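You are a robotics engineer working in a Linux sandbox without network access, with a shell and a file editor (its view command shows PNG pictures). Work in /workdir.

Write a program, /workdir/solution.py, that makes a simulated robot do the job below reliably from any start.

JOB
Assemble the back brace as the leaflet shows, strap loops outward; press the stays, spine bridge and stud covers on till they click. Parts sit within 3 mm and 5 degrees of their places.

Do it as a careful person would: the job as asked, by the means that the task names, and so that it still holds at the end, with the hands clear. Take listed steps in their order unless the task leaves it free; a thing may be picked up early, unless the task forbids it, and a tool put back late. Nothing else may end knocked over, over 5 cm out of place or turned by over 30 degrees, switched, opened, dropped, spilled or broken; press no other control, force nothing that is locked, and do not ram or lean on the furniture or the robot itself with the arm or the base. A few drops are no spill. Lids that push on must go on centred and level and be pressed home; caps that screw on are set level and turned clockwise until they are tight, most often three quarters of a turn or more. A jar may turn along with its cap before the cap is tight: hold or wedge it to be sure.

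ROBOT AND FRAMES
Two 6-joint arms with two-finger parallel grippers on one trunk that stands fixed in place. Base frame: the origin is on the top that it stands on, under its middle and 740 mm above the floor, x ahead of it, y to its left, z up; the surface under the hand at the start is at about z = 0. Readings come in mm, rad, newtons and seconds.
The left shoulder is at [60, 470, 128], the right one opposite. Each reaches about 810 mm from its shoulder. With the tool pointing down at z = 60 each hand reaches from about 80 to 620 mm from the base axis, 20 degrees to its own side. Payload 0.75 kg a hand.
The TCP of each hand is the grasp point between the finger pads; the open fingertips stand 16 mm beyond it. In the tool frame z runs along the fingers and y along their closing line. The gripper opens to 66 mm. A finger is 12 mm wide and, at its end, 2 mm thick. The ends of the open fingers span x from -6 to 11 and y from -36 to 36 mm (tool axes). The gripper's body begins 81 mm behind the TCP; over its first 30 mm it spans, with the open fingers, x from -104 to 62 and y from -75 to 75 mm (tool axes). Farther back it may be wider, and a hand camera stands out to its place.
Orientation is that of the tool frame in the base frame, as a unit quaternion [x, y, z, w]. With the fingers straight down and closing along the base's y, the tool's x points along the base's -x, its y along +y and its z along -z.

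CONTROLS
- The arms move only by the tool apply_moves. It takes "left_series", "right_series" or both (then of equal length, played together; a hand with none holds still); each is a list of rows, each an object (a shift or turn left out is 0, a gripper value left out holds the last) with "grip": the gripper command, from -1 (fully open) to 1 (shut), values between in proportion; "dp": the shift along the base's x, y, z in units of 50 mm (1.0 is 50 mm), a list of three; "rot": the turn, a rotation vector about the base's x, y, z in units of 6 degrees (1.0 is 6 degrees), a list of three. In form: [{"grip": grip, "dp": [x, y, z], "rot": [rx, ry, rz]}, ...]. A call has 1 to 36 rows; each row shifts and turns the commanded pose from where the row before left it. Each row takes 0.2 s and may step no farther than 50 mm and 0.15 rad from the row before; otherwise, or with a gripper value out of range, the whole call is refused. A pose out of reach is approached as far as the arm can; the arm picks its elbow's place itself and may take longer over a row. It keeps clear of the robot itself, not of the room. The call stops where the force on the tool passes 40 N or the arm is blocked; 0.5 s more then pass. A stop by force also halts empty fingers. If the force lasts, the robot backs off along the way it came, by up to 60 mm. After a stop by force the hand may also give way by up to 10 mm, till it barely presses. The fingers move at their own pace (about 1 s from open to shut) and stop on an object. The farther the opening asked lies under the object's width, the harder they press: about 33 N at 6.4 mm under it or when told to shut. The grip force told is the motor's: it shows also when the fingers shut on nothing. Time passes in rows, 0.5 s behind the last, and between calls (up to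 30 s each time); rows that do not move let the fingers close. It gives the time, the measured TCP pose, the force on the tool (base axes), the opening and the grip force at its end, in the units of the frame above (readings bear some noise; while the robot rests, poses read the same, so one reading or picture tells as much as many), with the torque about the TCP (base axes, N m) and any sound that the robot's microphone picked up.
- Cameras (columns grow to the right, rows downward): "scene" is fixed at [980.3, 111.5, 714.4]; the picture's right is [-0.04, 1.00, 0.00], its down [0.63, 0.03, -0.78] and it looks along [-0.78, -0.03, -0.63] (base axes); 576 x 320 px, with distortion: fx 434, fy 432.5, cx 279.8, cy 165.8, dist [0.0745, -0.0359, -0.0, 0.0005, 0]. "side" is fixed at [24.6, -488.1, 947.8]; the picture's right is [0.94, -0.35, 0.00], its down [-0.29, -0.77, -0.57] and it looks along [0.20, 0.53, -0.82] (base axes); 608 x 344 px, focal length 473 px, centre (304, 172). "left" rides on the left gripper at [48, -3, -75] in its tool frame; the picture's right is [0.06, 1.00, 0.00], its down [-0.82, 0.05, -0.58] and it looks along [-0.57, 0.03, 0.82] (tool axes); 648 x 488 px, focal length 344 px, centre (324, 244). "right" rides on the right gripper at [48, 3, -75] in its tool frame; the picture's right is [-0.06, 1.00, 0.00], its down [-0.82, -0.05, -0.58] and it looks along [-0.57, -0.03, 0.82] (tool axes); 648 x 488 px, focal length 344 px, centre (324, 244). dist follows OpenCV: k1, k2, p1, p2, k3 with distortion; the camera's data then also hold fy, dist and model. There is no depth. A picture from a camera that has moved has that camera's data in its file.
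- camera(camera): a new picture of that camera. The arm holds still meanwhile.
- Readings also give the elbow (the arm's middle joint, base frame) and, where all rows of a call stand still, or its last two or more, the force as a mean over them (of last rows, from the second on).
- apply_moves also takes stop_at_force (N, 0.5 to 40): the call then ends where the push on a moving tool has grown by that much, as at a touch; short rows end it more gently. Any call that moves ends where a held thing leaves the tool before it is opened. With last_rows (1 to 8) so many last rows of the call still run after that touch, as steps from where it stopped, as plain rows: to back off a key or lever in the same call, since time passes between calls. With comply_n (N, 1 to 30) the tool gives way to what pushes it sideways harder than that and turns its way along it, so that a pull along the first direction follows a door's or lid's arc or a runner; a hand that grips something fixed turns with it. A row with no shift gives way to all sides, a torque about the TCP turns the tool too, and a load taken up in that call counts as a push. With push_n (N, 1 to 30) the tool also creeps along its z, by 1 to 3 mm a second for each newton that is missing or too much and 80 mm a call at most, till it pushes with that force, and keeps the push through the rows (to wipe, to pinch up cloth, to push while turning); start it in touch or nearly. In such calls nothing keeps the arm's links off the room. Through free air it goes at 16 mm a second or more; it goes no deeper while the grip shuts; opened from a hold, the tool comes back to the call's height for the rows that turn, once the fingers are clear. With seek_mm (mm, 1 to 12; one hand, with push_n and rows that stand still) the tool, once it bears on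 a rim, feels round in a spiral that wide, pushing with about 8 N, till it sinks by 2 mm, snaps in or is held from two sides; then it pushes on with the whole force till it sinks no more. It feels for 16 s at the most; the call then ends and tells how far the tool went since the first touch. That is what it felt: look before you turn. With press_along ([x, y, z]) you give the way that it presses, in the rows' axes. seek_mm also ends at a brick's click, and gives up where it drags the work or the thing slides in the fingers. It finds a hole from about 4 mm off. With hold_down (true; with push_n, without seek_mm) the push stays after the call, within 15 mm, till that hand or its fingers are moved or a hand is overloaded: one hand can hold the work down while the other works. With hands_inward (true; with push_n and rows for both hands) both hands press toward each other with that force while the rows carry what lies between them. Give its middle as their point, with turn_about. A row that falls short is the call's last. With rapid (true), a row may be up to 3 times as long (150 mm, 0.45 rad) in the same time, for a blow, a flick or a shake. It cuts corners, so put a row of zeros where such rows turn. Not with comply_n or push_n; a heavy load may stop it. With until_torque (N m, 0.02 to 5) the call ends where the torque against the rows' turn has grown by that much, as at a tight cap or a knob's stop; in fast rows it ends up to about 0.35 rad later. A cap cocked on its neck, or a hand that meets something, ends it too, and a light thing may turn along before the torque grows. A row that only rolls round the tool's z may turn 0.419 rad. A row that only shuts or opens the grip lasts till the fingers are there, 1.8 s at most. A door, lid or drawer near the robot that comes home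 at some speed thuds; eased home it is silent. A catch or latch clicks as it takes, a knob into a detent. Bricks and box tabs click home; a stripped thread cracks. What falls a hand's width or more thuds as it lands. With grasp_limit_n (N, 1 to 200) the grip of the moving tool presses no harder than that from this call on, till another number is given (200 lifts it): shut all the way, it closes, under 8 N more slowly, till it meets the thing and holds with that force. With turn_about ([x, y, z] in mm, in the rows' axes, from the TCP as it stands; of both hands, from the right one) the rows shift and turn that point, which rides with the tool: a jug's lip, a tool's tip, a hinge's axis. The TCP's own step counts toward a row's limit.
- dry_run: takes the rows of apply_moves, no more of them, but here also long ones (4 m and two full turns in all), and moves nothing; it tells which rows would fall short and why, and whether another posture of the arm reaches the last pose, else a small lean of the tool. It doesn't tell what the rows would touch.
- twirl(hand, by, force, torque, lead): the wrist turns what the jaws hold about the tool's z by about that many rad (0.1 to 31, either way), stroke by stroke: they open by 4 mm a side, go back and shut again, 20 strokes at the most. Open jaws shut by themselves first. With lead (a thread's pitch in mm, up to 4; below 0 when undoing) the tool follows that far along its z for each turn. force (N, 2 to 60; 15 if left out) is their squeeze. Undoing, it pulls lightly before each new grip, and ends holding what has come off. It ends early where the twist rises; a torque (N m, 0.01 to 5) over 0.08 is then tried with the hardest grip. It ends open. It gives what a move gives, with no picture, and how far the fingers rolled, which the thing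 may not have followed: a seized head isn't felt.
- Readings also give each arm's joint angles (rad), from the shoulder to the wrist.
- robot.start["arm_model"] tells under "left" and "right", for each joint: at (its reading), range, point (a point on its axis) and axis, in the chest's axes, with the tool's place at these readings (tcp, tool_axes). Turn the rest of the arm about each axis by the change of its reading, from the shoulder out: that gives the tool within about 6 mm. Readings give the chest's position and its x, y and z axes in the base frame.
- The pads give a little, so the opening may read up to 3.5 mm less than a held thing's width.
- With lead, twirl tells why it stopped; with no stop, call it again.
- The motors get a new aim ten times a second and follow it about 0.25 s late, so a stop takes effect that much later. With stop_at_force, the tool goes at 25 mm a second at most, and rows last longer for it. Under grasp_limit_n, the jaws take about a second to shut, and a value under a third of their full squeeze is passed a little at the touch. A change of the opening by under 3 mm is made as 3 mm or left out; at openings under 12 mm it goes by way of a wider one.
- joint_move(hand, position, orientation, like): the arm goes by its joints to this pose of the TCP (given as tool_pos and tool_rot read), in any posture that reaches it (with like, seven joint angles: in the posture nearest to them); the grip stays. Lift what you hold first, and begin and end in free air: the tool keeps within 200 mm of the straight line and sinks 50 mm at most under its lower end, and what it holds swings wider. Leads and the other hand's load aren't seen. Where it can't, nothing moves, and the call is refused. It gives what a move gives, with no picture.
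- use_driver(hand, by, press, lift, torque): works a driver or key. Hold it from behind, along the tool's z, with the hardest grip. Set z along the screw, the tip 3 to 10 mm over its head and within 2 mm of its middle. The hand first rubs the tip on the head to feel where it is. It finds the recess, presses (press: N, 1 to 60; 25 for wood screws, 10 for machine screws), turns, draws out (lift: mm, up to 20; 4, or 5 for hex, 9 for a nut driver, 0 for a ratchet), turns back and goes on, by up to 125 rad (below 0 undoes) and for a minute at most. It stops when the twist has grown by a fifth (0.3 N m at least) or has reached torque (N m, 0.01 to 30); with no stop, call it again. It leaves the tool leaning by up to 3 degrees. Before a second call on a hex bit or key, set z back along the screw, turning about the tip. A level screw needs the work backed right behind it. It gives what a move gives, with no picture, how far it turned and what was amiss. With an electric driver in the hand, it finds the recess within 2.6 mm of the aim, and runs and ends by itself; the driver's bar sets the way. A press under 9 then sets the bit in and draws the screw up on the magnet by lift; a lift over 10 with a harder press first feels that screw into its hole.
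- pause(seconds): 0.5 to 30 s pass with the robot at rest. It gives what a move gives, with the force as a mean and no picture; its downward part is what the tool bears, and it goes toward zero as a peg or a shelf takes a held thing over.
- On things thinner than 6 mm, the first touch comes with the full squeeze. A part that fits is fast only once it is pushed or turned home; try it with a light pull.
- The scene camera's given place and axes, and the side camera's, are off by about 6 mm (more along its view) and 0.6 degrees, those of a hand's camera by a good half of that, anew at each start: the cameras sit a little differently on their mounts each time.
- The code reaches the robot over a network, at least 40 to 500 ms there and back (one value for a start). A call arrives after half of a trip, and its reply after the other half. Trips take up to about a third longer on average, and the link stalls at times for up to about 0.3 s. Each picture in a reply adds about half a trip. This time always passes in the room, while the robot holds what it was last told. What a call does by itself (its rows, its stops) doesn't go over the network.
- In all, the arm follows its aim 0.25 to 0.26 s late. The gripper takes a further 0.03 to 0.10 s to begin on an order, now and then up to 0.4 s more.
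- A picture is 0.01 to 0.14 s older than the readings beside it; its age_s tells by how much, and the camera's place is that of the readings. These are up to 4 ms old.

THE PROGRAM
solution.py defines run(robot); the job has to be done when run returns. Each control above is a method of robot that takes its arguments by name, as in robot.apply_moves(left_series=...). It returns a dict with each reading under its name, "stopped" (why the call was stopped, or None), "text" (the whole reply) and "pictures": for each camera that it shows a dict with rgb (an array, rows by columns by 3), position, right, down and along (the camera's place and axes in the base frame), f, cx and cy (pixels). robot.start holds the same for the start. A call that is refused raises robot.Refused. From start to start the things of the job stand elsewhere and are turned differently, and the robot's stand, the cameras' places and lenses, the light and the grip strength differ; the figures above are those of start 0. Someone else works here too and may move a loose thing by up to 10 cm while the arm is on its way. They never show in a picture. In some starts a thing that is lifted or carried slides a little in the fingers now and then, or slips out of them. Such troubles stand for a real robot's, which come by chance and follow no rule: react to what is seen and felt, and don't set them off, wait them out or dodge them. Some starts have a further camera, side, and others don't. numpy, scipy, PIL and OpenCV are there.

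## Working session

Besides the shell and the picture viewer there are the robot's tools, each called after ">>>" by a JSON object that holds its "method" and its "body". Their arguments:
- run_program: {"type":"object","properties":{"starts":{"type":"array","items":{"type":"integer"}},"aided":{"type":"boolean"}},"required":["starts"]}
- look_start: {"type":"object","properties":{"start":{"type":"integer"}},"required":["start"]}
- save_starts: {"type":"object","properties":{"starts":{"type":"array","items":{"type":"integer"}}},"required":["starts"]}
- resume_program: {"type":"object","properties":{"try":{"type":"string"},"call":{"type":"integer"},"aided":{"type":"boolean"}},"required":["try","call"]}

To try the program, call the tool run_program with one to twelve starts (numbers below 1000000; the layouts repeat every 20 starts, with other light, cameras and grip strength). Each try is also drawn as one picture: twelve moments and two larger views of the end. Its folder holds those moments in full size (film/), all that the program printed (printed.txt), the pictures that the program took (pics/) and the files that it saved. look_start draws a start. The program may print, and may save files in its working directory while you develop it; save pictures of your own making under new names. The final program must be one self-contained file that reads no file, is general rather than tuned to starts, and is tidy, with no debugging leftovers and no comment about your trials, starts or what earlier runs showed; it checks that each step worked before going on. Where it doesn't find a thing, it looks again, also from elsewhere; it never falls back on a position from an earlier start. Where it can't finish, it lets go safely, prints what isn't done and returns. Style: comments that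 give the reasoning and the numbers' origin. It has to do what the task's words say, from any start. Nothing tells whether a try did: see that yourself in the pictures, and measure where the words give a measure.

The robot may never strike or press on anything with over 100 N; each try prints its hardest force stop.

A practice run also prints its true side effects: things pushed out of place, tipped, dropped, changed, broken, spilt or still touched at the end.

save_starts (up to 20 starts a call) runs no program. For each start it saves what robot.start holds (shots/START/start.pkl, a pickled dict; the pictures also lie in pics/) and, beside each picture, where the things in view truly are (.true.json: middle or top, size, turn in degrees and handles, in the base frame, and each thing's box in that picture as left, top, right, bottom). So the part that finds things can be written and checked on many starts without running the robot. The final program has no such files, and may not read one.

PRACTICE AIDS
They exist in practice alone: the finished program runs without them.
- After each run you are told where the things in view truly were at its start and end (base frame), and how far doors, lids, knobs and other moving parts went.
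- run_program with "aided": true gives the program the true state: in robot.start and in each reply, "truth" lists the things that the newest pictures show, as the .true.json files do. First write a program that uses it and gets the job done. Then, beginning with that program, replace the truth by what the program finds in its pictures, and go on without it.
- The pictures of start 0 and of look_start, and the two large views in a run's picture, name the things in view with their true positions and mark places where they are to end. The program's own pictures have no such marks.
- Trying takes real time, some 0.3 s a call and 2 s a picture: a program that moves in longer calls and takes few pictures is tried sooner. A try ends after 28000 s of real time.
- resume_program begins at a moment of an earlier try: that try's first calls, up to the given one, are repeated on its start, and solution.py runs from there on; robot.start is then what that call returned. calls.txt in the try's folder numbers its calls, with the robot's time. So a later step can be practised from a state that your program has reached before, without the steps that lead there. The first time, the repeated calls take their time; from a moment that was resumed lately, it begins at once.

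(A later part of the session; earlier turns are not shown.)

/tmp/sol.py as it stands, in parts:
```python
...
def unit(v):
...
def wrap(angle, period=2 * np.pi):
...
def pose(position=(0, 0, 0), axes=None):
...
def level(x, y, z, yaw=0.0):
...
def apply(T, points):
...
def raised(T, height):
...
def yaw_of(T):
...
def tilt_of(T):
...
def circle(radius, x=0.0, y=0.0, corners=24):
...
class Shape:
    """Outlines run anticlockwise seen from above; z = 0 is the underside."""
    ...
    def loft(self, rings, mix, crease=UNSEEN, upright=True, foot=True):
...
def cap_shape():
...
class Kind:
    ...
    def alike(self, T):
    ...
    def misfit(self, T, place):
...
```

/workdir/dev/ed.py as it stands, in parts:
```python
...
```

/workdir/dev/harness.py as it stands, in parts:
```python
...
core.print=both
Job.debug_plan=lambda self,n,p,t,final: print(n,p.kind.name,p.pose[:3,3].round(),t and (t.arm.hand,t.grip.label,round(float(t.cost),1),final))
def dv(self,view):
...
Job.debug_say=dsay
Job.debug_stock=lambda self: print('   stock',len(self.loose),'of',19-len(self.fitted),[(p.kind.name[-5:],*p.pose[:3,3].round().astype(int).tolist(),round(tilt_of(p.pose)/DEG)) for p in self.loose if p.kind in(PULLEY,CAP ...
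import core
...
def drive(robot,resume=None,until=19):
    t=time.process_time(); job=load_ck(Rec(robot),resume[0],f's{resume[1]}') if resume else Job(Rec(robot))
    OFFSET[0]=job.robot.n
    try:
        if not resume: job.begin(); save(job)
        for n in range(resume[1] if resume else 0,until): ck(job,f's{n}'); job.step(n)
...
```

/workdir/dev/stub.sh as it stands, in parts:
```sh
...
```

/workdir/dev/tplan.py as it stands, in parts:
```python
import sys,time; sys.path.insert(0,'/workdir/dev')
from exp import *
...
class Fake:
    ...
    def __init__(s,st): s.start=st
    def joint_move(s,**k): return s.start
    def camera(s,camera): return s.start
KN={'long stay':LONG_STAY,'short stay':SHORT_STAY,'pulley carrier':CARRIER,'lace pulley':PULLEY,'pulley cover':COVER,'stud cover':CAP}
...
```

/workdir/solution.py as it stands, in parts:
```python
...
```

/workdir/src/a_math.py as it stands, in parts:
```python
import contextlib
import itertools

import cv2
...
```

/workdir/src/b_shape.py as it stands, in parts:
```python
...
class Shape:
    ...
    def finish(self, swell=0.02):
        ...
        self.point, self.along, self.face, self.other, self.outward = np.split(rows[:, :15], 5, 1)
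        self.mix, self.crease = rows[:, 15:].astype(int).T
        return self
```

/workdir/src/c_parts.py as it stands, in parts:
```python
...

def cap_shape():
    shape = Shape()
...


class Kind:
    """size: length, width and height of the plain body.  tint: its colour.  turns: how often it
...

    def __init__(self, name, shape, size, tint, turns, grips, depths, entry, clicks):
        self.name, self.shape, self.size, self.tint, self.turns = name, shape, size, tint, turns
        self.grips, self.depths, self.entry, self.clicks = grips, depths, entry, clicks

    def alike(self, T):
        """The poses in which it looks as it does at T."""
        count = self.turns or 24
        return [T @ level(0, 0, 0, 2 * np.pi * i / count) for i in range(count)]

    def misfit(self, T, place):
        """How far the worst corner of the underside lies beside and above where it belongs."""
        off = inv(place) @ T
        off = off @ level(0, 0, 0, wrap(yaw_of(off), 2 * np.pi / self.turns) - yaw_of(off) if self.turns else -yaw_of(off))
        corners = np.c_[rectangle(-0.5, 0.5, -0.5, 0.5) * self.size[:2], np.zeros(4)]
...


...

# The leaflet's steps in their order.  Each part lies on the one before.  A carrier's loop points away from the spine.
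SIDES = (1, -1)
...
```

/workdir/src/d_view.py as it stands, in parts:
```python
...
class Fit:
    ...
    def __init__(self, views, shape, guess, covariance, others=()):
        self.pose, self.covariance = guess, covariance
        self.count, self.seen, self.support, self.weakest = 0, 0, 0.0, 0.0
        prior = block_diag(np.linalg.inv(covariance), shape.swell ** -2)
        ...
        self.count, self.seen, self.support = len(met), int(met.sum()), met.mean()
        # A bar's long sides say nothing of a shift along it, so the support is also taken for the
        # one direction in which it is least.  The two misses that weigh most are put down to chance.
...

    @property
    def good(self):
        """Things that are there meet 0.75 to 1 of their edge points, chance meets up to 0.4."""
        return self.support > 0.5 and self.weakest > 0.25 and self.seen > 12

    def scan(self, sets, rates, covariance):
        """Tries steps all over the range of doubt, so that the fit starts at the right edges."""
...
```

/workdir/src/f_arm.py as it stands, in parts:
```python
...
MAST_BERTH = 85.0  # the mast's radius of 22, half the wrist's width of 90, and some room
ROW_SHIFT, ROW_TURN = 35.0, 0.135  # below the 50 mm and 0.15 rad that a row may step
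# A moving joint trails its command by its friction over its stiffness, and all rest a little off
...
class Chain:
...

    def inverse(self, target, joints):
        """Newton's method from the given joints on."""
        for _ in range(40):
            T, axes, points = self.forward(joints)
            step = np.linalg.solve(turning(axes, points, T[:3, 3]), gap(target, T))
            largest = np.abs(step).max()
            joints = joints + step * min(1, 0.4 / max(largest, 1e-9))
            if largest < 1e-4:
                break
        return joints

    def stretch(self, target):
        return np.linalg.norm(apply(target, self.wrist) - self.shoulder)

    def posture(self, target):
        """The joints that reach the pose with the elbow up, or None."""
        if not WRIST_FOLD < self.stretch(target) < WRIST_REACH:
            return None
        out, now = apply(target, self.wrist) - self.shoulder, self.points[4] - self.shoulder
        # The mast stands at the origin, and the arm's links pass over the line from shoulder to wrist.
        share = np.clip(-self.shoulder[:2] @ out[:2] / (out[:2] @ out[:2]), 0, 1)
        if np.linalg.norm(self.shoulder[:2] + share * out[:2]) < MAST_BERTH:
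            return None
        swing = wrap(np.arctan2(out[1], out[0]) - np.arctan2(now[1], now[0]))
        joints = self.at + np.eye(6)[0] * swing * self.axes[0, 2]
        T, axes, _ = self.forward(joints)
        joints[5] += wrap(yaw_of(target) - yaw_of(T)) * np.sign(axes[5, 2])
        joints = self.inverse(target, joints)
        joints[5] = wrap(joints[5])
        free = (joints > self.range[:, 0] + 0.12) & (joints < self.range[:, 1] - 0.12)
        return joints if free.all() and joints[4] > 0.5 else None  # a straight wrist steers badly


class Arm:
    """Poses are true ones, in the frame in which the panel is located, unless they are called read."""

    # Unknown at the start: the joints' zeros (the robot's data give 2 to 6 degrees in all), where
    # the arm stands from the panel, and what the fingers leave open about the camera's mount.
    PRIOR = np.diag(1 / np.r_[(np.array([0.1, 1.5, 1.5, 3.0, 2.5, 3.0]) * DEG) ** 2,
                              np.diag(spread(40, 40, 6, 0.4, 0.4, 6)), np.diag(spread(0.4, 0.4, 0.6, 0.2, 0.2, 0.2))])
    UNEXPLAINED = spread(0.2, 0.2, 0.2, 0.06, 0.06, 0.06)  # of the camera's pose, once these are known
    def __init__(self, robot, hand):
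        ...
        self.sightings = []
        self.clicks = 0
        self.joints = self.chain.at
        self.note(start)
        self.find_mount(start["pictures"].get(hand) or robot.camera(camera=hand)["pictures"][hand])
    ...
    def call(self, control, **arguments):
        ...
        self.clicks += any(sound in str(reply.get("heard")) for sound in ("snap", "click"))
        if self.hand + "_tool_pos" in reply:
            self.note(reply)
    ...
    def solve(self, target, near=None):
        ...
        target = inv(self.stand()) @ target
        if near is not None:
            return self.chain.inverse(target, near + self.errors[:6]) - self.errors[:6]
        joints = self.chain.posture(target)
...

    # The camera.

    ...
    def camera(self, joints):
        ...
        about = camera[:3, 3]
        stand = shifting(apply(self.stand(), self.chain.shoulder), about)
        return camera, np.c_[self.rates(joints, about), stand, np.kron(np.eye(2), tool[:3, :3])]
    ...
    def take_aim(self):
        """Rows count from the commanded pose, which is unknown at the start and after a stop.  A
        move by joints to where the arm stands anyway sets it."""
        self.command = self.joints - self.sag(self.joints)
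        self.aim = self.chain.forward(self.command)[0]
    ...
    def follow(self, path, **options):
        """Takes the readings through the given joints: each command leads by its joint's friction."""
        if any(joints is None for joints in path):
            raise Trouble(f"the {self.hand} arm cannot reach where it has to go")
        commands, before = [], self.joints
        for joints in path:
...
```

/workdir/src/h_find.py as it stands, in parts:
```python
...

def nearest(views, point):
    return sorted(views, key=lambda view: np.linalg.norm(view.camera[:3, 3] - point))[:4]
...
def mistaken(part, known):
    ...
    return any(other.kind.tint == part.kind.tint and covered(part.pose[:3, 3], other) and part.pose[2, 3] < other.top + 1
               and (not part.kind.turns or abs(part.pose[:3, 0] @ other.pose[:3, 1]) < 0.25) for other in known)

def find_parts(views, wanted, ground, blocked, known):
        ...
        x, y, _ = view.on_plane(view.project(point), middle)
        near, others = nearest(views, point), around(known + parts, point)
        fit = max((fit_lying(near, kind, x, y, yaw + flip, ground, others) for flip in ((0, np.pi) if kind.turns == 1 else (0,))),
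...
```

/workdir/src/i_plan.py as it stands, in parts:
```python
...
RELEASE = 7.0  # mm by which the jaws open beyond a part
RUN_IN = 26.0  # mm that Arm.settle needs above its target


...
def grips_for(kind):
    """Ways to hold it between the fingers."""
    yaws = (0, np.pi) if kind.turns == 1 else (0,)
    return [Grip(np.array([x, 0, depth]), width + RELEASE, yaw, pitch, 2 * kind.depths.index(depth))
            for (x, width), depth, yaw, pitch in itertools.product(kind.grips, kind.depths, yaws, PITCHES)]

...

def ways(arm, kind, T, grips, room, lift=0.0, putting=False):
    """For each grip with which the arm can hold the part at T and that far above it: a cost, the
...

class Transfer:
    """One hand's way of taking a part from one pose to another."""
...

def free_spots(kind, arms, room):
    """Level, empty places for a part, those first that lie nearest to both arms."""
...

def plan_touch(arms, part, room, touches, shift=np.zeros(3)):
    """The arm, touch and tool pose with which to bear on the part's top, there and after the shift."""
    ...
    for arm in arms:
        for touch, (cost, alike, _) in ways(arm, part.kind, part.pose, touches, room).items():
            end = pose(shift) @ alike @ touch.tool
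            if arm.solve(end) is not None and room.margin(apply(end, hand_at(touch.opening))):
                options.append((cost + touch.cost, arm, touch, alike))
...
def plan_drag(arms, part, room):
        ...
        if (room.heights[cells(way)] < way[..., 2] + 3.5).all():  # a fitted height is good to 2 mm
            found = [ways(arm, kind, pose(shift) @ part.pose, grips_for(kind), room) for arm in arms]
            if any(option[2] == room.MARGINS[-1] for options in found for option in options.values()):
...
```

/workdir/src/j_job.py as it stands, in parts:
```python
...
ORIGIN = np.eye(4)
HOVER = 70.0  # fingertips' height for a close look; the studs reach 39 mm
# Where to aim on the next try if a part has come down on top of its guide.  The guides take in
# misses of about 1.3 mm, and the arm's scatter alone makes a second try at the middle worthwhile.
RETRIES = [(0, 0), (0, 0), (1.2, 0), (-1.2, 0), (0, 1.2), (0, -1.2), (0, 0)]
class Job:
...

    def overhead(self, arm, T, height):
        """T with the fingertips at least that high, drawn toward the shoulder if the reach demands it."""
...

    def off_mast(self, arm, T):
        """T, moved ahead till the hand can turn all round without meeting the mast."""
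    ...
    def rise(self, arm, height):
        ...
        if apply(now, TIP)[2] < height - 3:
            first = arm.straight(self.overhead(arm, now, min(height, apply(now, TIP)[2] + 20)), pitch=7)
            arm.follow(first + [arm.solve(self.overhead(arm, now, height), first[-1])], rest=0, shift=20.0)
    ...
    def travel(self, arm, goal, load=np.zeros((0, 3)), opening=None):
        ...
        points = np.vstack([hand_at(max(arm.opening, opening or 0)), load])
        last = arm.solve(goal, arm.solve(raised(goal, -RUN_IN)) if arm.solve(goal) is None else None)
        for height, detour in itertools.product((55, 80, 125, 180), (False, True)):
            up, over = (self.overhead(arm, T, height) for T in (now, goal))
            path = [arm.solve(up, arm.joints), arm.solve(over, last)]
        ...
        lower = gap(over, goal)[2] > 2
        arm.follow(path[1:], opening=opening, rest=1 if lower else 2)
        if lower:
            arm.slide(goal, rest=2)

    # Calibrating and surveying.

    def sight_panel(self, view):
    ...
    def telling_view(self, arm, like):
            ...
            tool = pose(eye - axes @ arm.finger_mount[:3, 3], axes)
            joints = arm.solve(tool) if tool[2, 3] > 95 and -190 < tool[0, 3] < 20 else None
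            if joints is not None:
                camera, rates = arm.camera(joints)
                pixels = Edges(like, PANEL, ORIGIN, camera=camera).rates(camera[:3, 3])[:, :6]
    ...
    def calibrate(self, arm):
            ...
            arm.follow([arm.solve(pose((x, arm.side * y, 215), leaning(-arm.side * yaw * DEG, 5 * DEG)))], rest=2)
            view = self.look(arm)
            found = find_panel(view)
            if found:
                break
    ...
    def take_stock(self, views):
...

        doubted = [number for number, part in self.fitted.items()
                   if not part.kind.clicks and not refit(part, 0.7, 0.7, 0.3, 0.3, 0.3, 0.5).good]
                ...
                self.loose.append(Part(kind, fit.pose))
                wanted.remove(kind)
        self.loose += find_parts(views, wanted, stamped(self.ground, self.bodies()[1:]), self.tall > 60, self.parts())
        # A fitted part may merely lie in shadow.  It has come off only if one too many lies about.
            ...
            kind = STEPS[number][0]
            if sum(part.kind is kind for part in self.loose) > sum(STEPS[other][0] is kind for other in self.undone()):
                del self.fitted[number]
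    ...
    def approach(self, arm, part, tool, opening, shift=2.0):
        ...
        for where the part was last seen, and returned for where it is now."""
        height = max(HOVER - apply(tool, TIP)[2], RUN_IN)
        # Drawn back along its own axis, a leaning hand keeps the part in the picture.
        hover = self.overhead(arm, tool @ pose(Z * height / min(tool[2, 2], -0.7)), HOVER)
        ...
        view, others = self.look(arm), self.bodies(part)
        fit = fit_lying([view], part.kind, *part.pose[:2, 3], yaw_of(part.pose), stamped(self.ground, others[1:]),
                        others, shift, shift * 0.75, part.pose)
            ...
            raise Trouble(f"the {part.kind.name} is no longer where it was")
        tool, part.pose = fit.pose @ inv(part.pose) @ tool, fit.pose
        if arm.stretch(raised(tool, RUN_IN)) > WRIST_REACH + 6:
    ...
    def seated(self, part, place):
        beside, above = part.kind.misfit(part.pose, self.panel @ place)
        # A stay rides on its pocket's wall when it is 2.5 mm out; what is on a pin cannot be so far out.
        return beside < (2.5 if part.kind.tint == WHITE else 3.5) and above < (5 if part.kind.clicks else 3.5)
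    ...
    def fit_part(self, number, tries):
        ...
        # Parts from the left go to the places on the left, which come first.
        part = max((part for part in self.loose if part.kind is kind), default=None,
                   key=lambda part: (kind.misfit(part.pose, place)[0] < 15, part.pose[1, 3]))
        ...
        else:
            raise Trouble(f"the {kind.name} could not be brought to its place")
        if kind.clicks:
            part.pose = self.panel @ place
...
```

```bash
cd /workdir/dev && python - <<'E'
from ed import *
sub('a_math','import contextlib\n','import contextlib\nimport copy\n')
sub('b_shape','''        self.mix, self.crease = rows[:, 15:].astype(int).T
        return self
''','''        self.mix, self.crease = rows[:, 15:].astype(int).T
        return self

    def tipped(self, angle):
        """Its pose when it is tipped so far about y, with its middle over the origin, on the ground."""
        T = pose(axes=rot(Y * angle)) @ pose(-Z * self.hull[:, 2].max() / 2)
        return raised(T, -apply(T, self.hull)[:, 2].min())

    def on_side(self):
        shape, T = copy.copy(self), self.tipped(np.pi / 2)
        shape.point, shape.hull = apply(T, self.point), apply(T, self.hull)
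        shape.along, shape.face, shape.other, shape.outward = (
            vectors @ T[:3, :3].T for vectors in (self.along, self.face, self.other, self.outward))
        shape.corners = [apply(T, corners) for corners in self.corners]
        shape.solids = [planes @ inv(T) for planes in self.solids]
        return shape
''')
between('c_parts','def cap_shape():','class Kind:','''def cap_shape(upside_down=False):
    shape, rings = Shape(), [(0.2, 8.9), (9.1, 8.9), (11.25, 7)]
    if upside_down:
        rings = [(11.5 - z, radius) for z, radius in rings[::-1]]
        shape.rim(circle(4.5, corners=16), rings[-1][0], BRIGHT, hole=True)
    shape.loft([(z, circle(radius, corners=32)) for z, radius in rings], DARK, crease=BRIGHT)
    return shape.finish(swell=0.1)


''')
sub('c_parts','''        self.grips, self.depths, self.entry, self.clicks = grips, depths, entry, clicks

''','''        self.grips, self.depths, self.entry, self.clicks = grips, depths, entry, clicks
        self.upright, self.stances, self.turned = self, [self], None

    def tumbled(self, shape, size, turns, depth):
        """The same part lying so that a quarter turn about y makes it lie as this kind does."""
        kind = Kind(self.name, shape, size, self.tint, turns, self.grips, (depth,), 0, False)
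        kind.upright, kind.stances, kind.turned = self.upright, self.stances, self
        self.stances.append(kind)
        return kind

''')
sub('c_parts','''# The leaflet's steps in their order.''','''# The small round parts do not always lie as they go on.
CAP_ON_SIDE = CAP.tumbled(cap_shape(upside_down=True).on_side(), (11.5, 18, 18), 1, 3.5)
CAP_UPSIDE_DOWN = CAP_ON_SIDE.tumbled(cap_shape(upside_down=True), CAP.size, 0, 2.0)
PULLEY_ON_EDGE = PULLEY.tumbled(PULLEY.shape.on_side(), (8, 22, 22), 2, 6.0)

# The leaflet's steps in their order.''')

# arm: reach
between('f_arm','    def inverse(self, target, joints):','class Arm:','''    def inverse(self, target, joints):
        """Newton's method from the given joints on."""
        for _ in range(40):
            T, axes, points = self.forward(joints)
            step = np.linalg.solve(turning(axes, points, T[:3, 3]), gap(target, T))
            largest = np.abs(step).max()
            joints = joints + step * min(1, 0.4 / max(largest, 1e-9))
            if largest < 1e-4:
                return joints
        raise Trouble("the arm cannot reach where it has to go")

    def stretch(self, target):
        return np.linalg.norm(apply(target, self.wrist) - self.shoulder)

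    def posture(self, target):
        """The joints that reach the pose with the elbow up."""
        out, now = apply(target, self.wrist) - self.shoulder, self.points[4] - self.shoulder
        swing = wrap(np.arctan2(out[1], out[0]) - np.arctan2(now[1], now[0]))
        joints = self.at + np.eye(6)[0] * swing * self.axes[0, 2]
        T, axes, _ = self.forward(joints)
        joints[5] += wrap(yaw_of(target) - yaw_of(T)) * np.sign(axes[5, 2])
        joints = self.inverse(target, joints)
        joints[5] = wrap(joints[5])
        return joints

    def within(self, joints, margin):
        return ((joints > self.range[:, 0] + margin) & (joints < self.range[:, 1] - margin)).all()

    def reaches(self, target):
        """Whether the pose can be planned for, with enough to spare for corrections."""
        out = (apply(target, self.wrist) - self.shoulder)[:2]
        # The mast stands at the origin, and the arm's links pass over the line from shoulder to wrist.
        berth = np.linalg.norm(self.shoulder[:2] + out * np.clip(-self.shoulder[:2] @ out / (out @ out), 0, 1))
        if berth > MAST_BERTH and WRIST_FOLD < self.stretch(target) <= WRIST_REACH + 4:
            with contextlib.suppress(Trouble):
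                joints = self.posture(target)
                return self.within(joints, 0.12) and joints[4] > 0.5  # a straight wrist steers badly
        return False


''')
between('f_arm','''        if near is not None:
            return self.chain.inverse(target''','    # The camera.','''        return (self.chain.posture(target) if near is None else self.chain.inverse(target, near + self.errors[:6])) - self.errors[:6]

    def reaches(self, target):
        return self.chain.reaches(inv(self.stand()) @ target)

    def stretch(self, target):
        return self.chain.stretch(inv(self.stand()) @ target)

    def shoulder(self):
        return apply(self.stand(), self.chain.shoulder)

    def overhead(self, T, height):
        """T with the fingertips at least that high, drawn toward the shoulder if the reach demands it."""
        T = raised(T, max(height - apply(T, TIP)[2], 0))
        inward = unit((self.shoulder() - T[:3, 3]) * [1, 1, 0])
        for _ in range(100):
            if self.stretch(T) > WRIST_REACH + 4:
                T = pose(2 * inward) @ T
            else:
                break
        return T

    def hover(self, tool):
        """Where to look from before going to that pose.  Drawn back along its own axis, a leaning
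        hand keeps the spot in the picture."""
        height = max(HOVER - apply(tool, TIP)[2], RUN_IN)
        return self.overhead(tool @ pose(Z * height / min(tool[2, 2], -0.6)), HOVER)

''')
sub('f_arm','''        stand = shifting(apply(self.stand(), self.chain.shoulder), about)''','''        stand = shifting(self.shoulder(), about)''')
sub('f_arm','''        if any(joints is None for joints in path):
            raise Trouble(f"the {self.hand} arm cannot reach where it has to go")
''','')
sub('f_arm','''ROW_SHIFT, ROW_TURN =''','''HOVER = 70.0  # fingertips' height for a close look; the studs reach 39 mm
RUN_IN = 26.0  # mm that Arm.settle needs above its target
ROW_SHIFT, ROW_TURN =''')
sub('f_arm','''        if self.hand + "_tool_pos" in reply:''','''        self.astray |= "out of reach" in reply["text"]
        if self.hand + "_tool_pos" in reply:''')
sub('f_arm','''        self.clicks = 0
        self.joints''','''        self.clicks = 0
        self.astray = False  # whether the commanded pose is another than the rows add up to
        self.joints''')
sub('f_arm','''        """Rows count from the commanded pose, which is unknown at the start and after a stop.  A
        move by joints to where the arm stands anyway sets it."""
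''','''        """Rows count from the commanded pose, which is unknown at the start and after a row has been
        stopped or has fallen short.  A move by joints to where the arm stands anyway sets it."""
        self.astray = False
''')

# find
sub('h_find','''def nearest(views, point):''','''def fit_stance(views, kind, x, y, yaw, ground, others, **options):
    """Fits a part as it is thought to lie, and if that leaves doubt, in all its stances.  Of so many
    fits one may do well by chance, so it has to do clearly better.  Returns its kind and the fit."""
    fits = [(kind, fit_lying(views, kind, x, y, yaw + flip, ground, others, **options))
            for flip in ((0, np.pi) if kind.turns == 1 and "before" not in options else (0,))]
    best = max(fits, key=lambda entry: entry[1].support)
    if best[1].support < 0.85 and len(kind.stances) > 1:
        fits = [(stance, fit_lying(views, stance, x, y, angle, ground, others, turn=10.0)) for stance in kind.stances
                for angle in (np.arange(0, 360 / stance.turns, 30) * DEG if stance.turns else [0])]
        fits = [entry for entry in fits if entry[1].good and entry[1].support > max(best[1].support + 0.1, 0.65)]
        best = max(fits, key=lambda entry: entry[1].support, default=best)
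    return best


def nearest(views, point):''')
sub('h_find','''and (not part.kind.turns or abs''','''and (not part.kind.upright.turns or abs''')
between('h_find','''        near, others = nearest(views, point), around(known + parts, point)''','''            wanted.remove(kind)''','''        stance, fit = fit_stance(nearest(views, point), kind, x, y, yaw, ground, around(known + parts, point))
        self_debug(stance, point, scores[kind].max(), fit)  #DEBUG
        scores[kind][np.linalg.norm(points - point, axis=-1) < 12] = 0
        if fit.good and not mistaken(Part(stance, fit.pose), known + parts):
            parts.append(Part(stance, fit.pose))
''')

# plan
sub('i_plan','''RUN_IN = 26.0  # mm that Arm.settle needs above its target
''','''# A tumbled part is taken at a lean one way and set down at a lean the other way.  The camera stays
# 15 mm off the table at 50 degrees, the housing on the other side at 35; the part falls the last 5.
TURNING = ((0, 50 * DEG), (np.pi, -35 * DEG))  # yaw and pitch
QUARTER = 85 * DEG
''')
sub('i_plan','''    yaws = (0, np.pi) if kind.turns == 1 else (0,)
    return [Grip(np.array([x, 0, depth]), width + RELEASE, yaw, pitch, 2 * kind.depths.index(depth))
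            for (x, width), depth, yaw, pitch in itertools.product(kind.grips, kind.depths, yaws, PITCHES)]''','''    leans = list(itertools.product((0, np.pi) if kind.turns == 1 else (0,), PITCHES)) + list(TURNING if kind.turned else ())
    return [Grip(np.array([x, 0, depth]), width + RELEASE, yaw, pitch, 2 * kind.depths.index(depth))
            for (x, width), depth, (yaw, pitch) in itertools.product(kind.grips, kind.depths, leans)]''')
between('i_plan','def ways(arm','class Transfer:','''def ways(arm, poses, grips, room, entry=None):
    """For each grip with which the arm can take a part at one of the poses, or with an entry given
    put it there: a cost, the best of the poses, and the room that the fingers have."""
    found = {}
    for grip in grips:
        hand, options = hand_at(grip.opening), []
        for T in poses:
            tool = T @ grip.tool if entry is None else raised(T @ grip.tool, grip.drop)
            stretch = max(arm.stretch(tool), arm.stretch(raised(tool, (entry or 0) + RUN_IN)))
            margin = room.margin(apply(tool, hand)) if stretch < WRIST_REACH else 0
            if margin:
                out = unit((tool[:3, 3] - arm.shoulder())[:2])
                options.append(((max(stretch - 530, 0) / 25) ** 2 + 9 / margin + 0.3 * (tool[:2, 0] @ out), T, margin))
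        for option in sorted(options, key=lambda option: option[0]):
            tool = option[1] @ grip.tool
            if arm.reaches(tool) and arm.reaches(arm.hover(tool) if entry is None else raised(tool, entry + RUN_IN)):
                found[grip] = option
                break
    return found


''')
between('i_plan','def free_spots(','def plan_touch(','''def free_spots(kind, room, near):
    """Level, empty places for a part, those first that lie nearest to all the given points."""
    length, width, _ = kind.size
    border = np.array([length / 2 + 8, width / 2 + 8]) + 16 * (kind is CARRIER or bool(kind.turned))  # for a loop, or to roll
    patch = np.stack(np.meshgrid(*(np.linspace(-b, b, int(b) + 1) for b in border), 0), -1).reshape(-1, 3)
    grid = itertools.product(np.arange(-330, 0, 12), np.arange(-300, 301, 12))
    for x, y in sorted(grid, key=lambda spot: np.linalg.norm(np.array(near)[:, :2] - spot, axis=1).max()):
        for yaw in np.array([90, 0, 45, 135] if kind.turns else [0]) * DEG:
            heights = room.heights[cells(apply(level(x, y, 0, yaw), patch))]
            if np.ptp(heights) < 0.1 and heights[0] < BOARD_TOP + 0.1:
                yield level(x, y, heights[0], yaw)


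def turned_poses(arm, kind, room):
    """Poses for a tumbled part after its quarter turn, on the open board in front of the arm."""
    spots = itertools.islice(free_spots(kind, room, [(-110, arm.side * 190)]), 0, 60, 12)
    return [spot @ level(0, 0, 0, yaw) @ kind.shape.tipped(QUARTER) for spot in spots for yaw in np.arange(0, 360, 15) * DEG]


def plan(arms, part, place, room, grips):
    """The next transfer of the part, and whether it ends at the place, or for a tumbled part in a
    quarter turn.  Where no one grip serves at both ends, the part is first laid down where the
    other hand, or another grip, can take it."""
    kind = part.kind
    starts = {arm: ways(arm, kind.alike(part.pose), grips, room) for arm in arms}
    if kind.turned:
        ends = {arm: ways(arm, turned_poses(arm, kind, room), grips[-len(TURNING):], room, 0) for arm in arms}
    else:
        ends = {arm: ways(arm, kind.alike(place), grips, room, kind.entry) for arm in arms}
    if not any(ends.values()):
        raise Trouble(f"there is no room for the hand where the {kind.name} has to go")
    options = [(transfer.cost, transfer, True) for arm in arms if (transfer := cheapest(arm, starts[arm], ends[arm]))]
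    if any(starts.values()) and min((option[0] for option in options), default=99) > 14:
        near = [(-110, 0)] if kind.turned else [arm.shoulder() for arm in arms]
        for spot in itertools.islice(free_spots(kind, room, near), 0, 120, 3):
            puts = {arm: ways(arm, kind.alike(spot), starts[arm], room, 0) for arm in arms}
            takes = {arm: ways(arm, kind.alike(spot), ends[arm], room) for arm in arms}
            legs = [min(filter(None, transfers), key=lambda transfer: transfer.cost, default=None) for transfers in
                    ([cheapest(arm, starts[arm], puts[arm]) for arm in arms], [cheapest(arm, takes[arm], ends[arm]) for arm in arms])]
            if all(legs):
                options.append((legs[0].cost + legs[1].cost + 2, legs[0], False))
                if len(options) > 6:
                    break
    return min(options, key=lambda option: option[0])[1:] if options else (None, False)


''')
sub('i_plan','ways(arm, part.kind, part.pose, touches, room)','ways(arm, part.kind.alike(part.pose), touches, room)')
sub('i_plan','if arm.solve(end) is not None and room','if arm.reaches(end) and room')
sub('i_plan','ways(arm, kind, pose(shift) @ part.pose, grips_for(kind), room)','ways(arm, kind.alike(pose(shift) @ part.pose), grips_for(kind), room)')

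# job
sub('j_job','''HOVER = 70.0  # fingertips' height for a close look; the studs reach 39 mm
''','')
between('j_job','    def overhead(self, arm, T, height):','    def off_mast','')
sub('j_job','self.overhead(arm, ','arm.overhead(',0)
sub('j_job','''        last = arm.solve(goal, arm.solve(raised(goal, -RUN_IN)) if arm.solve(goal) is None else None)
        for height, detour in itertools.product((55, 80, 125, 180), (False, True)):
''','''        last = arm.solve(goal)
        for height, detour in itertools.product((55, 80, 125, 150, 180), (False, True)):
''')
sub('j_job','''        arm.follow(path[1:], opening=opening, rest=1 if lower else 2)
        if lower:
            arm.slide(goal, rest=2)''','''        arm.follow(path[1:], opening=opening, rest=1 if lower else 2)
        if arm.astray:
            arm.take_aim()
            arm.follow(path[-1:], rest=2)
        if lower:
            arm.slide(goal, rest=2)''')
sub('j_job','''            joints = arm.solve(tool) if tool[2, 3] > 95 and -190 < tool[0, 3] < 20 else None
            if joints is not None:
''','''            if tool[2, 3] > 95 and -190 < tool[0, 3] < 20 and arm.reaches(tool):
                joints = arm.solve(tool)
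''')
between('j_job','''        doubted = [number for number''','''        self.loose += find_parts''','''        def exposed(part):
            return not any(other.top > part.top + 3 and covered(part.pose[:3, 3], other) for other in self.fitted.values())

        doubted = [number for number, part in self.fitted.items()
                   if not part.kind.clicks and exposed(part) and not refit(part, 0.7, 0.7, 0.3, 0.3, 0.3, 0.5).good]
        wanted = [STEPS[number][0] for number in self.undone() + doubted]
        fits = [(part.kind, refit(part, 2, 2, 0.5, 0.5, 0.5, 2)) for part in self.loose]
        self.loose = []
        for kind, place in (STEPS[number] for number in self.undone()[:1]):
            fit = refit(Part(kind, self.panel @ place), 4, 1.5, kind.entry / 4, 1, 2, 1.5)
            if fit.pose[2, 3] > place[2, 3] - 2.5:  # any lower, it has met the outline of what lies under that place
                fits.insert(0, (kind, fit))
        for kind, fit in fits:
            if fit.good and kind.upright in wanted and not mistaken(Part(kind, fit.pose), self.parts()):
                self.loose.append(Part(kind, fit.pose))
                wanted.remove(kind.upright)
''')
sub('j_job','if sum(part.kind is kind for part in self.loose)','if sum(part.kind.upright is kind for part in self.loose)')
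between('j_job','''        height = max(HOVER - apply(tool, TIP)[2], RUN_IN)
        # Drawn''','''        wide =''','''        hover = arm.hover(tool)
''')
between('j_job','''        fit = fit_lying([view], part.kind''','''        tool, part.pose = fit.pose''','''        kind, fit = fit_stance([view], part.kind, *part.pose[:2, 3], yaw_of(part.pose), stamped(self.ground, others[1:]),
                               others, shift=shift, turn=shift * 0.75, before=part.pose)
        self.debug_fit("lying", part.pose, fit, view)  #DEBUG
        if not fit.good:
            raise Trouble(f"the {part.kind.name} is no longer where it was")
        if kind is not part.kind or kind.turns and abs(gap(fit.pose, part.pose)[5]) > 15 * DEG:
            part.kind, part.pose = kind, fit.pose
            raise Trouble(f"the {kind.name} lies otherwise than it seemed to")
''')
sub('j_job','''            view = self.look(arm)
            held = self.see_held(view, part, held)
            if final:''','''            if not kind.turned:  # at so large a lean there is no room to make up for a swing in the fingers
                view = self.look(arm)
                held = self.see_held(view, part, held)
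            if final:''')
sub('j_job','''        beside, above = part.kind.misfit(part.pose, self.panel @ place)
''','''        if part.kind.turned:
            return False
        beside, above = part.kind.misfit(part.pose, self.panel @ place)
''')
between('j_job','''        part = max((part for part in self.loose if part.kind is kind)''','''        else:
            raise Trouble(f"the {kind.name} could not be brought''','''        part = max((part for part in self.loose if part.kind.upright is kind), default=None,
                   key=lambda part: (kind.misfit(part.pose, place)[0] < 15, part.pose[1, 3]))
        if part is None:
            raise Trouble(f"no {kind.name} is to be seen")
        for _ in range(8):
            if self.seated(part, place):
                break
            transfer, final = plan(self.arms, part, place, self.room(part), self.varied(grips_for(part.kind), tries))
            self.debug_plan(number, part, transfer, final)  #DEBUG
            if transfer is None:
                self.drag(part)
            elif final and part.kind.turned:
                self.carry(part, transfer, False)
                part.kind, part.pose = part.kind.turned, part.pose @ inv(part.kind.shape.tipped(QUARTER))
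            else:
                self.carry(part, transfer, final)
                if final:
                    self.check_seated(transfer.arm, part, place)
''')
sub('/workdir/dev/harness.py',"print(n,p.kind.name,p.pose[:3,3].round(),","print(n,p.kind.name+'*'*p.kind.stances.index(p.kind),p.pose[:3,3].round(),")
sub('/workdir/dev/harness.py',"(p.kind.name[-5:],*p.pose[:3,3].round().astype(int).tolist(),round(tilt_of(p.pose)/DEG)) for p in self.loose if p.kind in(PULLEY,CAP,COVER) or self.fitted]","(p.kind.name[:1]+p.kind.name[-3:]+'*'*p.kind.stances.index(p.kind),*p.pose[:3,3].round().astype(int).tolist(),round(tilt_of(p.pose)/DEG)) for p in self.loose if p.kind.upright in(PULLEY,CAP,COVER) or self.fitted]")
sub('/workdir/dev/harness.py',"    OFFSET[0]=job.robot.n\n","    OFFSET[0]=job.robot.n\n    for a in job.arms: a.__dict__.setdefault('astray',False)\n")
sub('/workdir/dev/tplan.py',"def joint_move(s,**k): return s.start","def joint_move(s,**k): return dict(s.start,text='')")
sub('/workdir/dev/tplan.py',"def camera(s,camera): return s.start","def camera(s,camera): return dict(s.start,text='')")
E
cd /workdir; cat > /tmp/t.py <<'E'
import sys,time; sys.path.insert(0,'/workdir/dev')
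from exp import *
import core
ground=stamped(np.zeros(MAP_CELLS,np.float32),[(JIG,np.eye(4)),(PANEL,np.eye(4))])
vs,D=loadviews('027_start3')
S=[i for i,j in enumerate(D['views']) if j.get('survey')]
for name,views,xy in [('close inv',[vs[98]],(-230,179)),('close inv',[vs[116]],(-230,180)),('close up',[vs[92]],(-86,256))]+[(f'survey{g} {xy}',nearest([vs[i] for i in S[10*g:10*g+10]],np.r_[xy,5]),xy) for g in (0,1) for xy in ((-230,179),(-86,256),(-239,258),(-142,289))]:
    out=[]
    for st in CAP.stances:
        fs=[fit_lying(views,st,*xy,a,ground,[],turn=10.) for a in (np.arange(0,360/st.turns,30)*DEG if st.turns else [0])]
        f=max(fs,key=lambda f:f.support); out.append(f'{f.count} {f.support:.2f} {f.weakest:.2f} z{f.pose[2,3]:.1f}')
    t=time.time(); k,f=fit_stance(views,CAP,*xy,0,ground,[]); print(name,out,CAP.stances.index(k),round(time.time()-t,1))
E
python /tmp/t.py
```

```text
close inv ['67 0.58 0.51 z0.3', '44 0.61 0.35 z-0.0', '64 0.94 0.92 z0.1'] 2 0.3
close inv ['66 0.52 0.48 z0.2', '44 0.50 0.34 z0.0', '50 0.98 1.00 z0.0'] 2 0.3
close up ['65 0.97 1.00 z9.0', '47 0.81 0.73 z8.8', '71 0.72 0.69 z8.7'] 0 0.0
survey0 (-230, 179) ['57 0.61 0.57 z0.0', '36 0.72 0.60 z-0.1', '60 0.97 1.00 z-0.0'] 2 0.3
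survey0 (-86, 256) ['49 0.88 0.80 z9.0', '30 0.70 0.47 z9.0', '46 0.59 0.53 z8.9'] 0 0.0
survey0 (-239, 258) ['55 0.80 0.71 z-0.0', '33 0.85 0.81 z-0.1', '52 0.69 0.68 z-0.1'] 0 0.3
survey0 (-142, 289) ['98 0.93 0.92 z8.8', '59 0.80 0.59 z8.9', '88 0.69 0.70 z8.5'] 0 0.0
survey1 (-230, 179) ['58 0.59 0.54 z0.0', '34 0.74 0.59 z-0.1', '55 0.96 1.00 z-0.0'] 2 0.3
survey1 (-86, 256) ['48 0.85 0.77 z9.0', '30 0.73 0.62 z9.0', '50 0.58 0.55 z9.0'] 0 0.0
survey1 (-239, 258) ['50 0.78 0.69 z-0.0', '31 0.81 0.76 z-0.1', '51 0.67 0.68 z-0.1'] 0 0.3
survey1 (-142, 289) ['93 0.91 0.92 z8.6', '61 0.75 0.57 z8.9', '92 0.61 0.58 z8.6'] 0 0.0
```

```bash
cd /workdir/dev && python - <<'E'
from ed import *
between('h_find','def fit_stance(','def nearest(','''def fit_stance(views, kind, x, y, yaw, ground, others, **options):
    """Fits a part as it is thought to lie, and if that leaves doubt, in all its stances.  Of so many
    fits one may do well by chance, so it has to do clearly better.  Returns its kind and the fit."""
    flips = (0, np.pi) if kind.turns == 1 and "before" not in options else (0,)
    best = max((fit_lying(views, kind, x, y, yaw + flip, ground, others, **options) for flip in flips), key=lambda fit: fit.balance)
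    fits = [(best.balance + 0.1 * best.count, kind, best)]
    if best.support < 0.9 and len(kind.stances) > 1:
        for stance in kind.stances:
            for angle in np.arange(0, 360 / stance.turns, 30) * DEG if stance.turns else [0]:
                fit = fit_lying(views, stance, x, y, angle, ground, others, turn=10.0)
                if fit.good and fit.support > 0.65:
                    fits.append((fit.balance, stance, fit))
    return max(fits, key=lambda entry: entry[0])[1:]


''')
sub('d_view','''    def scan(self, sets''','''    @property
    def balance(self):
        """Edge points met less those missed; unlike the support, it does not favour a plainer shape."""
        return 2 * self.seen - self.count

    def scan(self, sets''')
E
cd /workdir; python /tmp/t.py | cut -c1-30,85-; python dev/tfind.py 027_start3 027_start11 027_start1 2>&1 | tail -12; ls runs/027_start3/ck_*s18*; dev/stub.sh "resume=('027_start3',18)"
```

```text
close inv ['67 0.58 0.51 z0.3'
close inv ['66 0.52 0.48 z0.2'
close up ['65 0.97 1.00 z9.0',
survey0 (-230, 179) ['57 0.61 ] 2 0.4
survey0 (-86, 256) ['49 0.88 0 0.3
survey0 (-239, 258) ['55 0.80 '] 0 0.4
survey0 (-142, 289) ['98 0.93 0 0.0
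survey1 (-230, 179) ['58 0.59 ] 2 0.4
survey1 (-86, 256) ['48 0.85 0 0.5
survey1 (-239, 258) ['50 0.78 '] 0 0.4
survey1 (-142, 289) ['93 0.91 0 0.0
027_start3 basket -405.0
19 parts 20 tries 16.3 s
  mean [-0.1   0.15 -0.28] sd [0.41 0.42 0.35]
027_start11 basket -407.0
19 parts 19 tries 17.4 s
  BAD stud cover [-230.  142.    6.] 0 stud cover [3.64 1.99 2.93] 0
  mean [ 0.13  0.22 -0.09] sd [0.94 0.57 0.86]
027_start1 basket -405.0
19 parts 19 tries 16.7 s
  mean [-0.11  0.16 -0.26] sd [0.5  0.41 0.28]
runs/027_start3/ck_0955_s18.pkl
```

```bash
cd /workdir; cat > /tmp/t2.py <<'E'
import sys,time; sys.path.insert(0,'/workdir/dev')
from exp import *
ground=stamped(np.zeros(MAP_CELLS,np.float32),[(JIG,np.eye(4)),(PANEL,np.eye(4))])
vs,D=loadviews(sys.argv[1]); xy=tuple(map(float,sys.argv[2:4]))
S=[i for i,j in enumerate(D['views']) if j.get('survey')]
views=nearest([vs[i] for i in S[:10]],np.r_[xy,5]); ims=[]
for st in CAP.stances:
    fs=[fit_lying(views,st,*xy,a,ground,[],turn=10.) for a in (np.arange(0,360/st.turns,30)*DEG if st.turns else [0])]
    f=max(fs,key=lambda f:f.balance); print(f'{f.count} {f.support:.2f} {f.weakest:.2f}',f.balance,f.pose[:3,3])
    for v,e in f.sets[:2]:
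        c=(v.project(np.r_[xy,6])*6).astype(int); im=cv2.copyMakeBorder(draw(v,[f],6),120,120,120,120,0); ims.append(im[c[1]:c[1]+240,c[0]:c[0]+240])
cv2.imwrite('/tmp/m.png',np.hstack(ims))
E
python /tmp/t2.py 027_start11 -230 142; head -1 runs/027_start11/log.txt | cut -c1-400
```

```text
49 0.69 0.66 19 [-229.28  141.98   -0.05]
31 1.00 1.00 31 [-226.25  143.95   -0.07]
53 0.75 0.70 27 [-228.13  142.72   -0.09]
   stock 19 of 19 [('ulley', -238, -284, 0, 0), ('ulley', -223, -202, 0, 0), ('ulley', -155, -282, 9, 0), ('ulley', -153, -104, 8, 0), ('cover', -153, 153, 9, 0), ('cover', -105, 269, 9, 0), ('ulley', -121, -234, 8, 0), ('ulley', -197, -106, 7, 43), ('cover', 62, -267, 8, 0), ('cover', -238, 196, 0, 0), ('cover', 25, -345, 16, 0), ('cover', -229, 142, 0, 0)]
```

View /tmp/m.png

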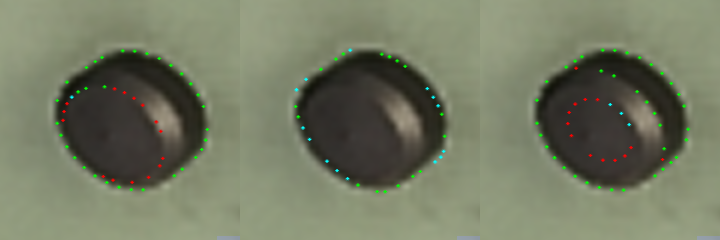

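```bash
cd /workdir/dev && python - <<'E'
from ed import *
sub('c_parts','''for z, radius in rings], DARK, crease=BRIGHT)''','''for z, radius in rings], DARK, crease=EITHER)''')
sub('d_view','''    @property
    def balance(self):
        """Edge points met less those missed; unlike the support, it does not favour a plainer shape."""
        return 2 * self.seen - self.count

''','')
sub('d_view','''self.count, self.seen, self.support, self.weakest = 0, 0, 0.0, 0.0''','''self.count, self.seen, self.support, self.weakest, self.balance = 0, 0, 0.0, 0.0, -np.inf''')
sub('d_view','''        # A bar's long sides say nothing''','''        # Points met closely less the others; unlike the support, this does not favour a plainer shape.
        self.balance = (2 / (1 + miss ** 4) - 1).sum()
        # A bar's long sides say nothing''')
E
cd /workdir; cat > dev/tstance.py <<'E'
import sys,time; sys.path.insert(0,'/workdir/dev')
from exp import *
ground=stamped(np.zeros(MAP_CELLS,np.float32),[(JIG,np.eye(4)),(PANEL,np.eye(4))])
def test(views,xy):
    out=[]
    for st in CAP.stances:
        f=max([fit_lying(views,st,*xy,a,ground,[],turn=10.) for a in (np.arange(0,360/st.turns,30)*DEG if st.turns else [0])],key=lambda f:f.balance)
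        out.append(f'{f.balance:.0f}' if st is not CAP else f'({f.count},{f.support:.2f}){f.balance:.0f}')
    return '/'.join(out)
for d in sys.argv[1:]:
    vs,D=loadviews(d); S=[i for i,j in enumerate(D['views']) if j.get('survey')][:10]
    j=next(j for j in D['views'] if j['bodies'])
    print(d,'survey',*[test(nearest([vs[i] for i in S],T[:3,3]),T[:2,3]) for n,T in j['bodies'] if n=='stud cover'])
    seen=[]
    for v,j in zip(vs,D['views']):
        for what,T,G in j.get('fits',[]):
            if what=='lying' and any(n=='stud cover' and np.linalg.norm(B[:3,3]-G[:3,3])<1 for n,B in j['bodies']): seen.append(test([v],T[:2,3]))
    if seen: print('    close',*seen[:6])
E
(python dev/tstance.py 027_start3 027_start11 027_start1 023_start5 > /tmp/p1.txt 2>&1 & python dev/tstance.py 024_start14 023_start10 022_start0 023_start1 > /tmp/p2.txt 2>&1; wait; cat /tmp/p1.txt /tmp/p2.txt)
```

```text
027_start3 survey (53,0.85)35/17/21 (95,0.86)67/19/32 (48,0.75)28/8/7 (60,0.65)17/12/51
    close (70,1.00)70/-5/24 (64,1.00)64/-1/16 (65,0.92)56/20/32 (68,0.57)12/7/45 (66,0.52)2/-4/42 (68,0.53)4/0/40
027_start11 survey (134,0.88)87/0/39 (88,0.81)56/25/31 (65,0.86)41/11/21 (51,0.82)32/21/26
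027_start1 survey (95,0.89)62/25/6 (67,0.79)36/28/25 (98,0.72)39/35/28 (101,0.72)41/33/30
    close (64,0.95)57/19/29 (68,0.88)50/-5/21 (67,0.79)42/1/34 (63,0.94)55/22/30 (64,1.00)64/-7/19
023_start5 survey (106,0.83)65/17/15 (95,0.86)63/22/15 (54,0.72)22/21/11 (50,0.80)32/7/12
024_start14 survey (102,0.80)57/17/22 (104,0.81)61/19/20 (48,0.88)33/10/6 (62,0.71)21/8/7
    close (68,0.97)63/-1/32 (68,0.97)64/-7/23 (67,0.91)55/9/31 (69,0.88)51/-4/22
023_start10 survey (96,0.84)63/16/27 (52,0.81)34/9/11 (48,0.88)34/17/21 (70,0.86)45/8/26
    close (69,0.97)65/-2/26 (66,1.00)66/-5/18 (66,0.97)62/14/38 (71,0.86)51/-0/25
022_start0 survey (104,0.86)73/12/32 (94,0.89)70/12/18 (77,0.92)61/6/11 (106,0.83)64/13/16
    close (69,0.99)67/-4/29 (70,1.00)70/-4/24 (68,0.90)55/26/30 (72,0.85)52/-0/27
023_start1 survey (95,0.89)65/25/16 (67,0.82)39/32/36 (98,0.77)45/44/40 (104,0.75)46/36/38
```

>>> {"method": "resume_program", "body": {"try": "027_start3", "call": 955, "aided": true}}

```text
start 3: the program ran to its end; ended at 1731 s after 312 calls; force stops 3, the hardest at 42 N; side effects: none; picture: runs/028_start3/film.png
truly, at the start (base frame, mm): pulley carrier middle [320.0, -52.0, 22.0], turned -90.0 degrees; lace pulley middle [283.0, -186.0, 13.0], turned -94.0 degrees; lace pulley middle [178.0, -133.0, 9.0], turned 104.0 degrees; lace pulley middle [109.0, -75.0, 4.0], turned 141.0 degrees; pulley cover middle [457.0, -185.0, 16.0], turned 88.0 degrees; pulley carrier middle [405.0, 272.0, 24.0], turned -90.0 degrees; lace pulley middle [141.0, -179.0, 4.0], turned 98.0 degrees; lace pulley middle [142.0, 35.0, 4.0], turned 139.0 degrees; lace pulley middle [120.0, 120.0, 4.0], turned 111.0 degrees; pulley cover middle [365.0, -268.0, 16.0],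 turned 90.0 degrees; short stay middle [405.0, 426.0, 21.0], turned -90.0 degrees; long stay middle [405.0, 470.0, 21.0], turned -90.0 degrees; long stay middle [405.0, 382.0, 21.0], turned -90.0 degrees; short stay middle [405.0, 338.0, 21.0], turned -90.0 degrees; stud cover middle [238.0, 394.0, 15.0], turned -35.0 degrees; stud cover middle [141.0, 363.0, 6.0], turned 160.0 degrees
truly, at the end (base frame, mm): pulley carrier middle [379.0, 8.0, 20.0], turned -91.0 degrees; lace pulley middle [411.0, 15.0, 22.0], turned 161.0 degrees; lace pulley middle [350.0, 195.0, 22.0], turned -161.0 degrees; pulley cover middle [380.0, 196.0, 25.0], turned -90.0 degrees; pulley carrier middle [380.0, 203.0, 20.0], turned 90.0 degrees; lace pulley middle [379.0, 16.0, 22.0], turned 97.0 degrees; lace pulley middle [381.0, 195.0, 22.0], turned -176.0 degrees; lace pulley middle [411.0, 195.0, 22.0], turned 155.0 degrees; pulley cover middle [379.0, 15.0, 25.0], turned -91.0 degrees; short stay middle [380.0, 153.0, 17.0], turned -91.0 degrees; long stay middle [380.0, 121.0, 17.0], turned -90.0 degrees; long stay middle [379.0, 89.0, 17.0], turned -90.0 degrees; short stay middle [379.0, 57.0, 17.0], turned -90.0 degrees; stud cover middle [440.0, 195.0, 38.0], turned -36.0 degrees; stud cover middle [320.0, 196.0, 38.0], turned 160.0 degrees; stud cover middle [319.0, 16.0, 38.0], turned -149.0 degrees
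Step 19: the stud cover lies otherwise than it seemed to.
Step 19: the left arm was stopped: stopped in row 3 (left hand): the force on the tool passed its limit at 41 N (the readings are from after the stop); the commanded pose is now the measured one.
Step 19: the left arm was stopped: stopped in row 3 (left hand): the force on the tool passed its limit at 42 N (the readings are from after the stop); the commanded pose is now the measured one.
Step 19: the left arm was stopped: stopped in row 4 (left hand): the force on the tool passed its limit at 41 N (the readings are from after the stop); the commanded pose is now the measured one.
The brace is assembled.
done 19 cpu 16 MB 245
```

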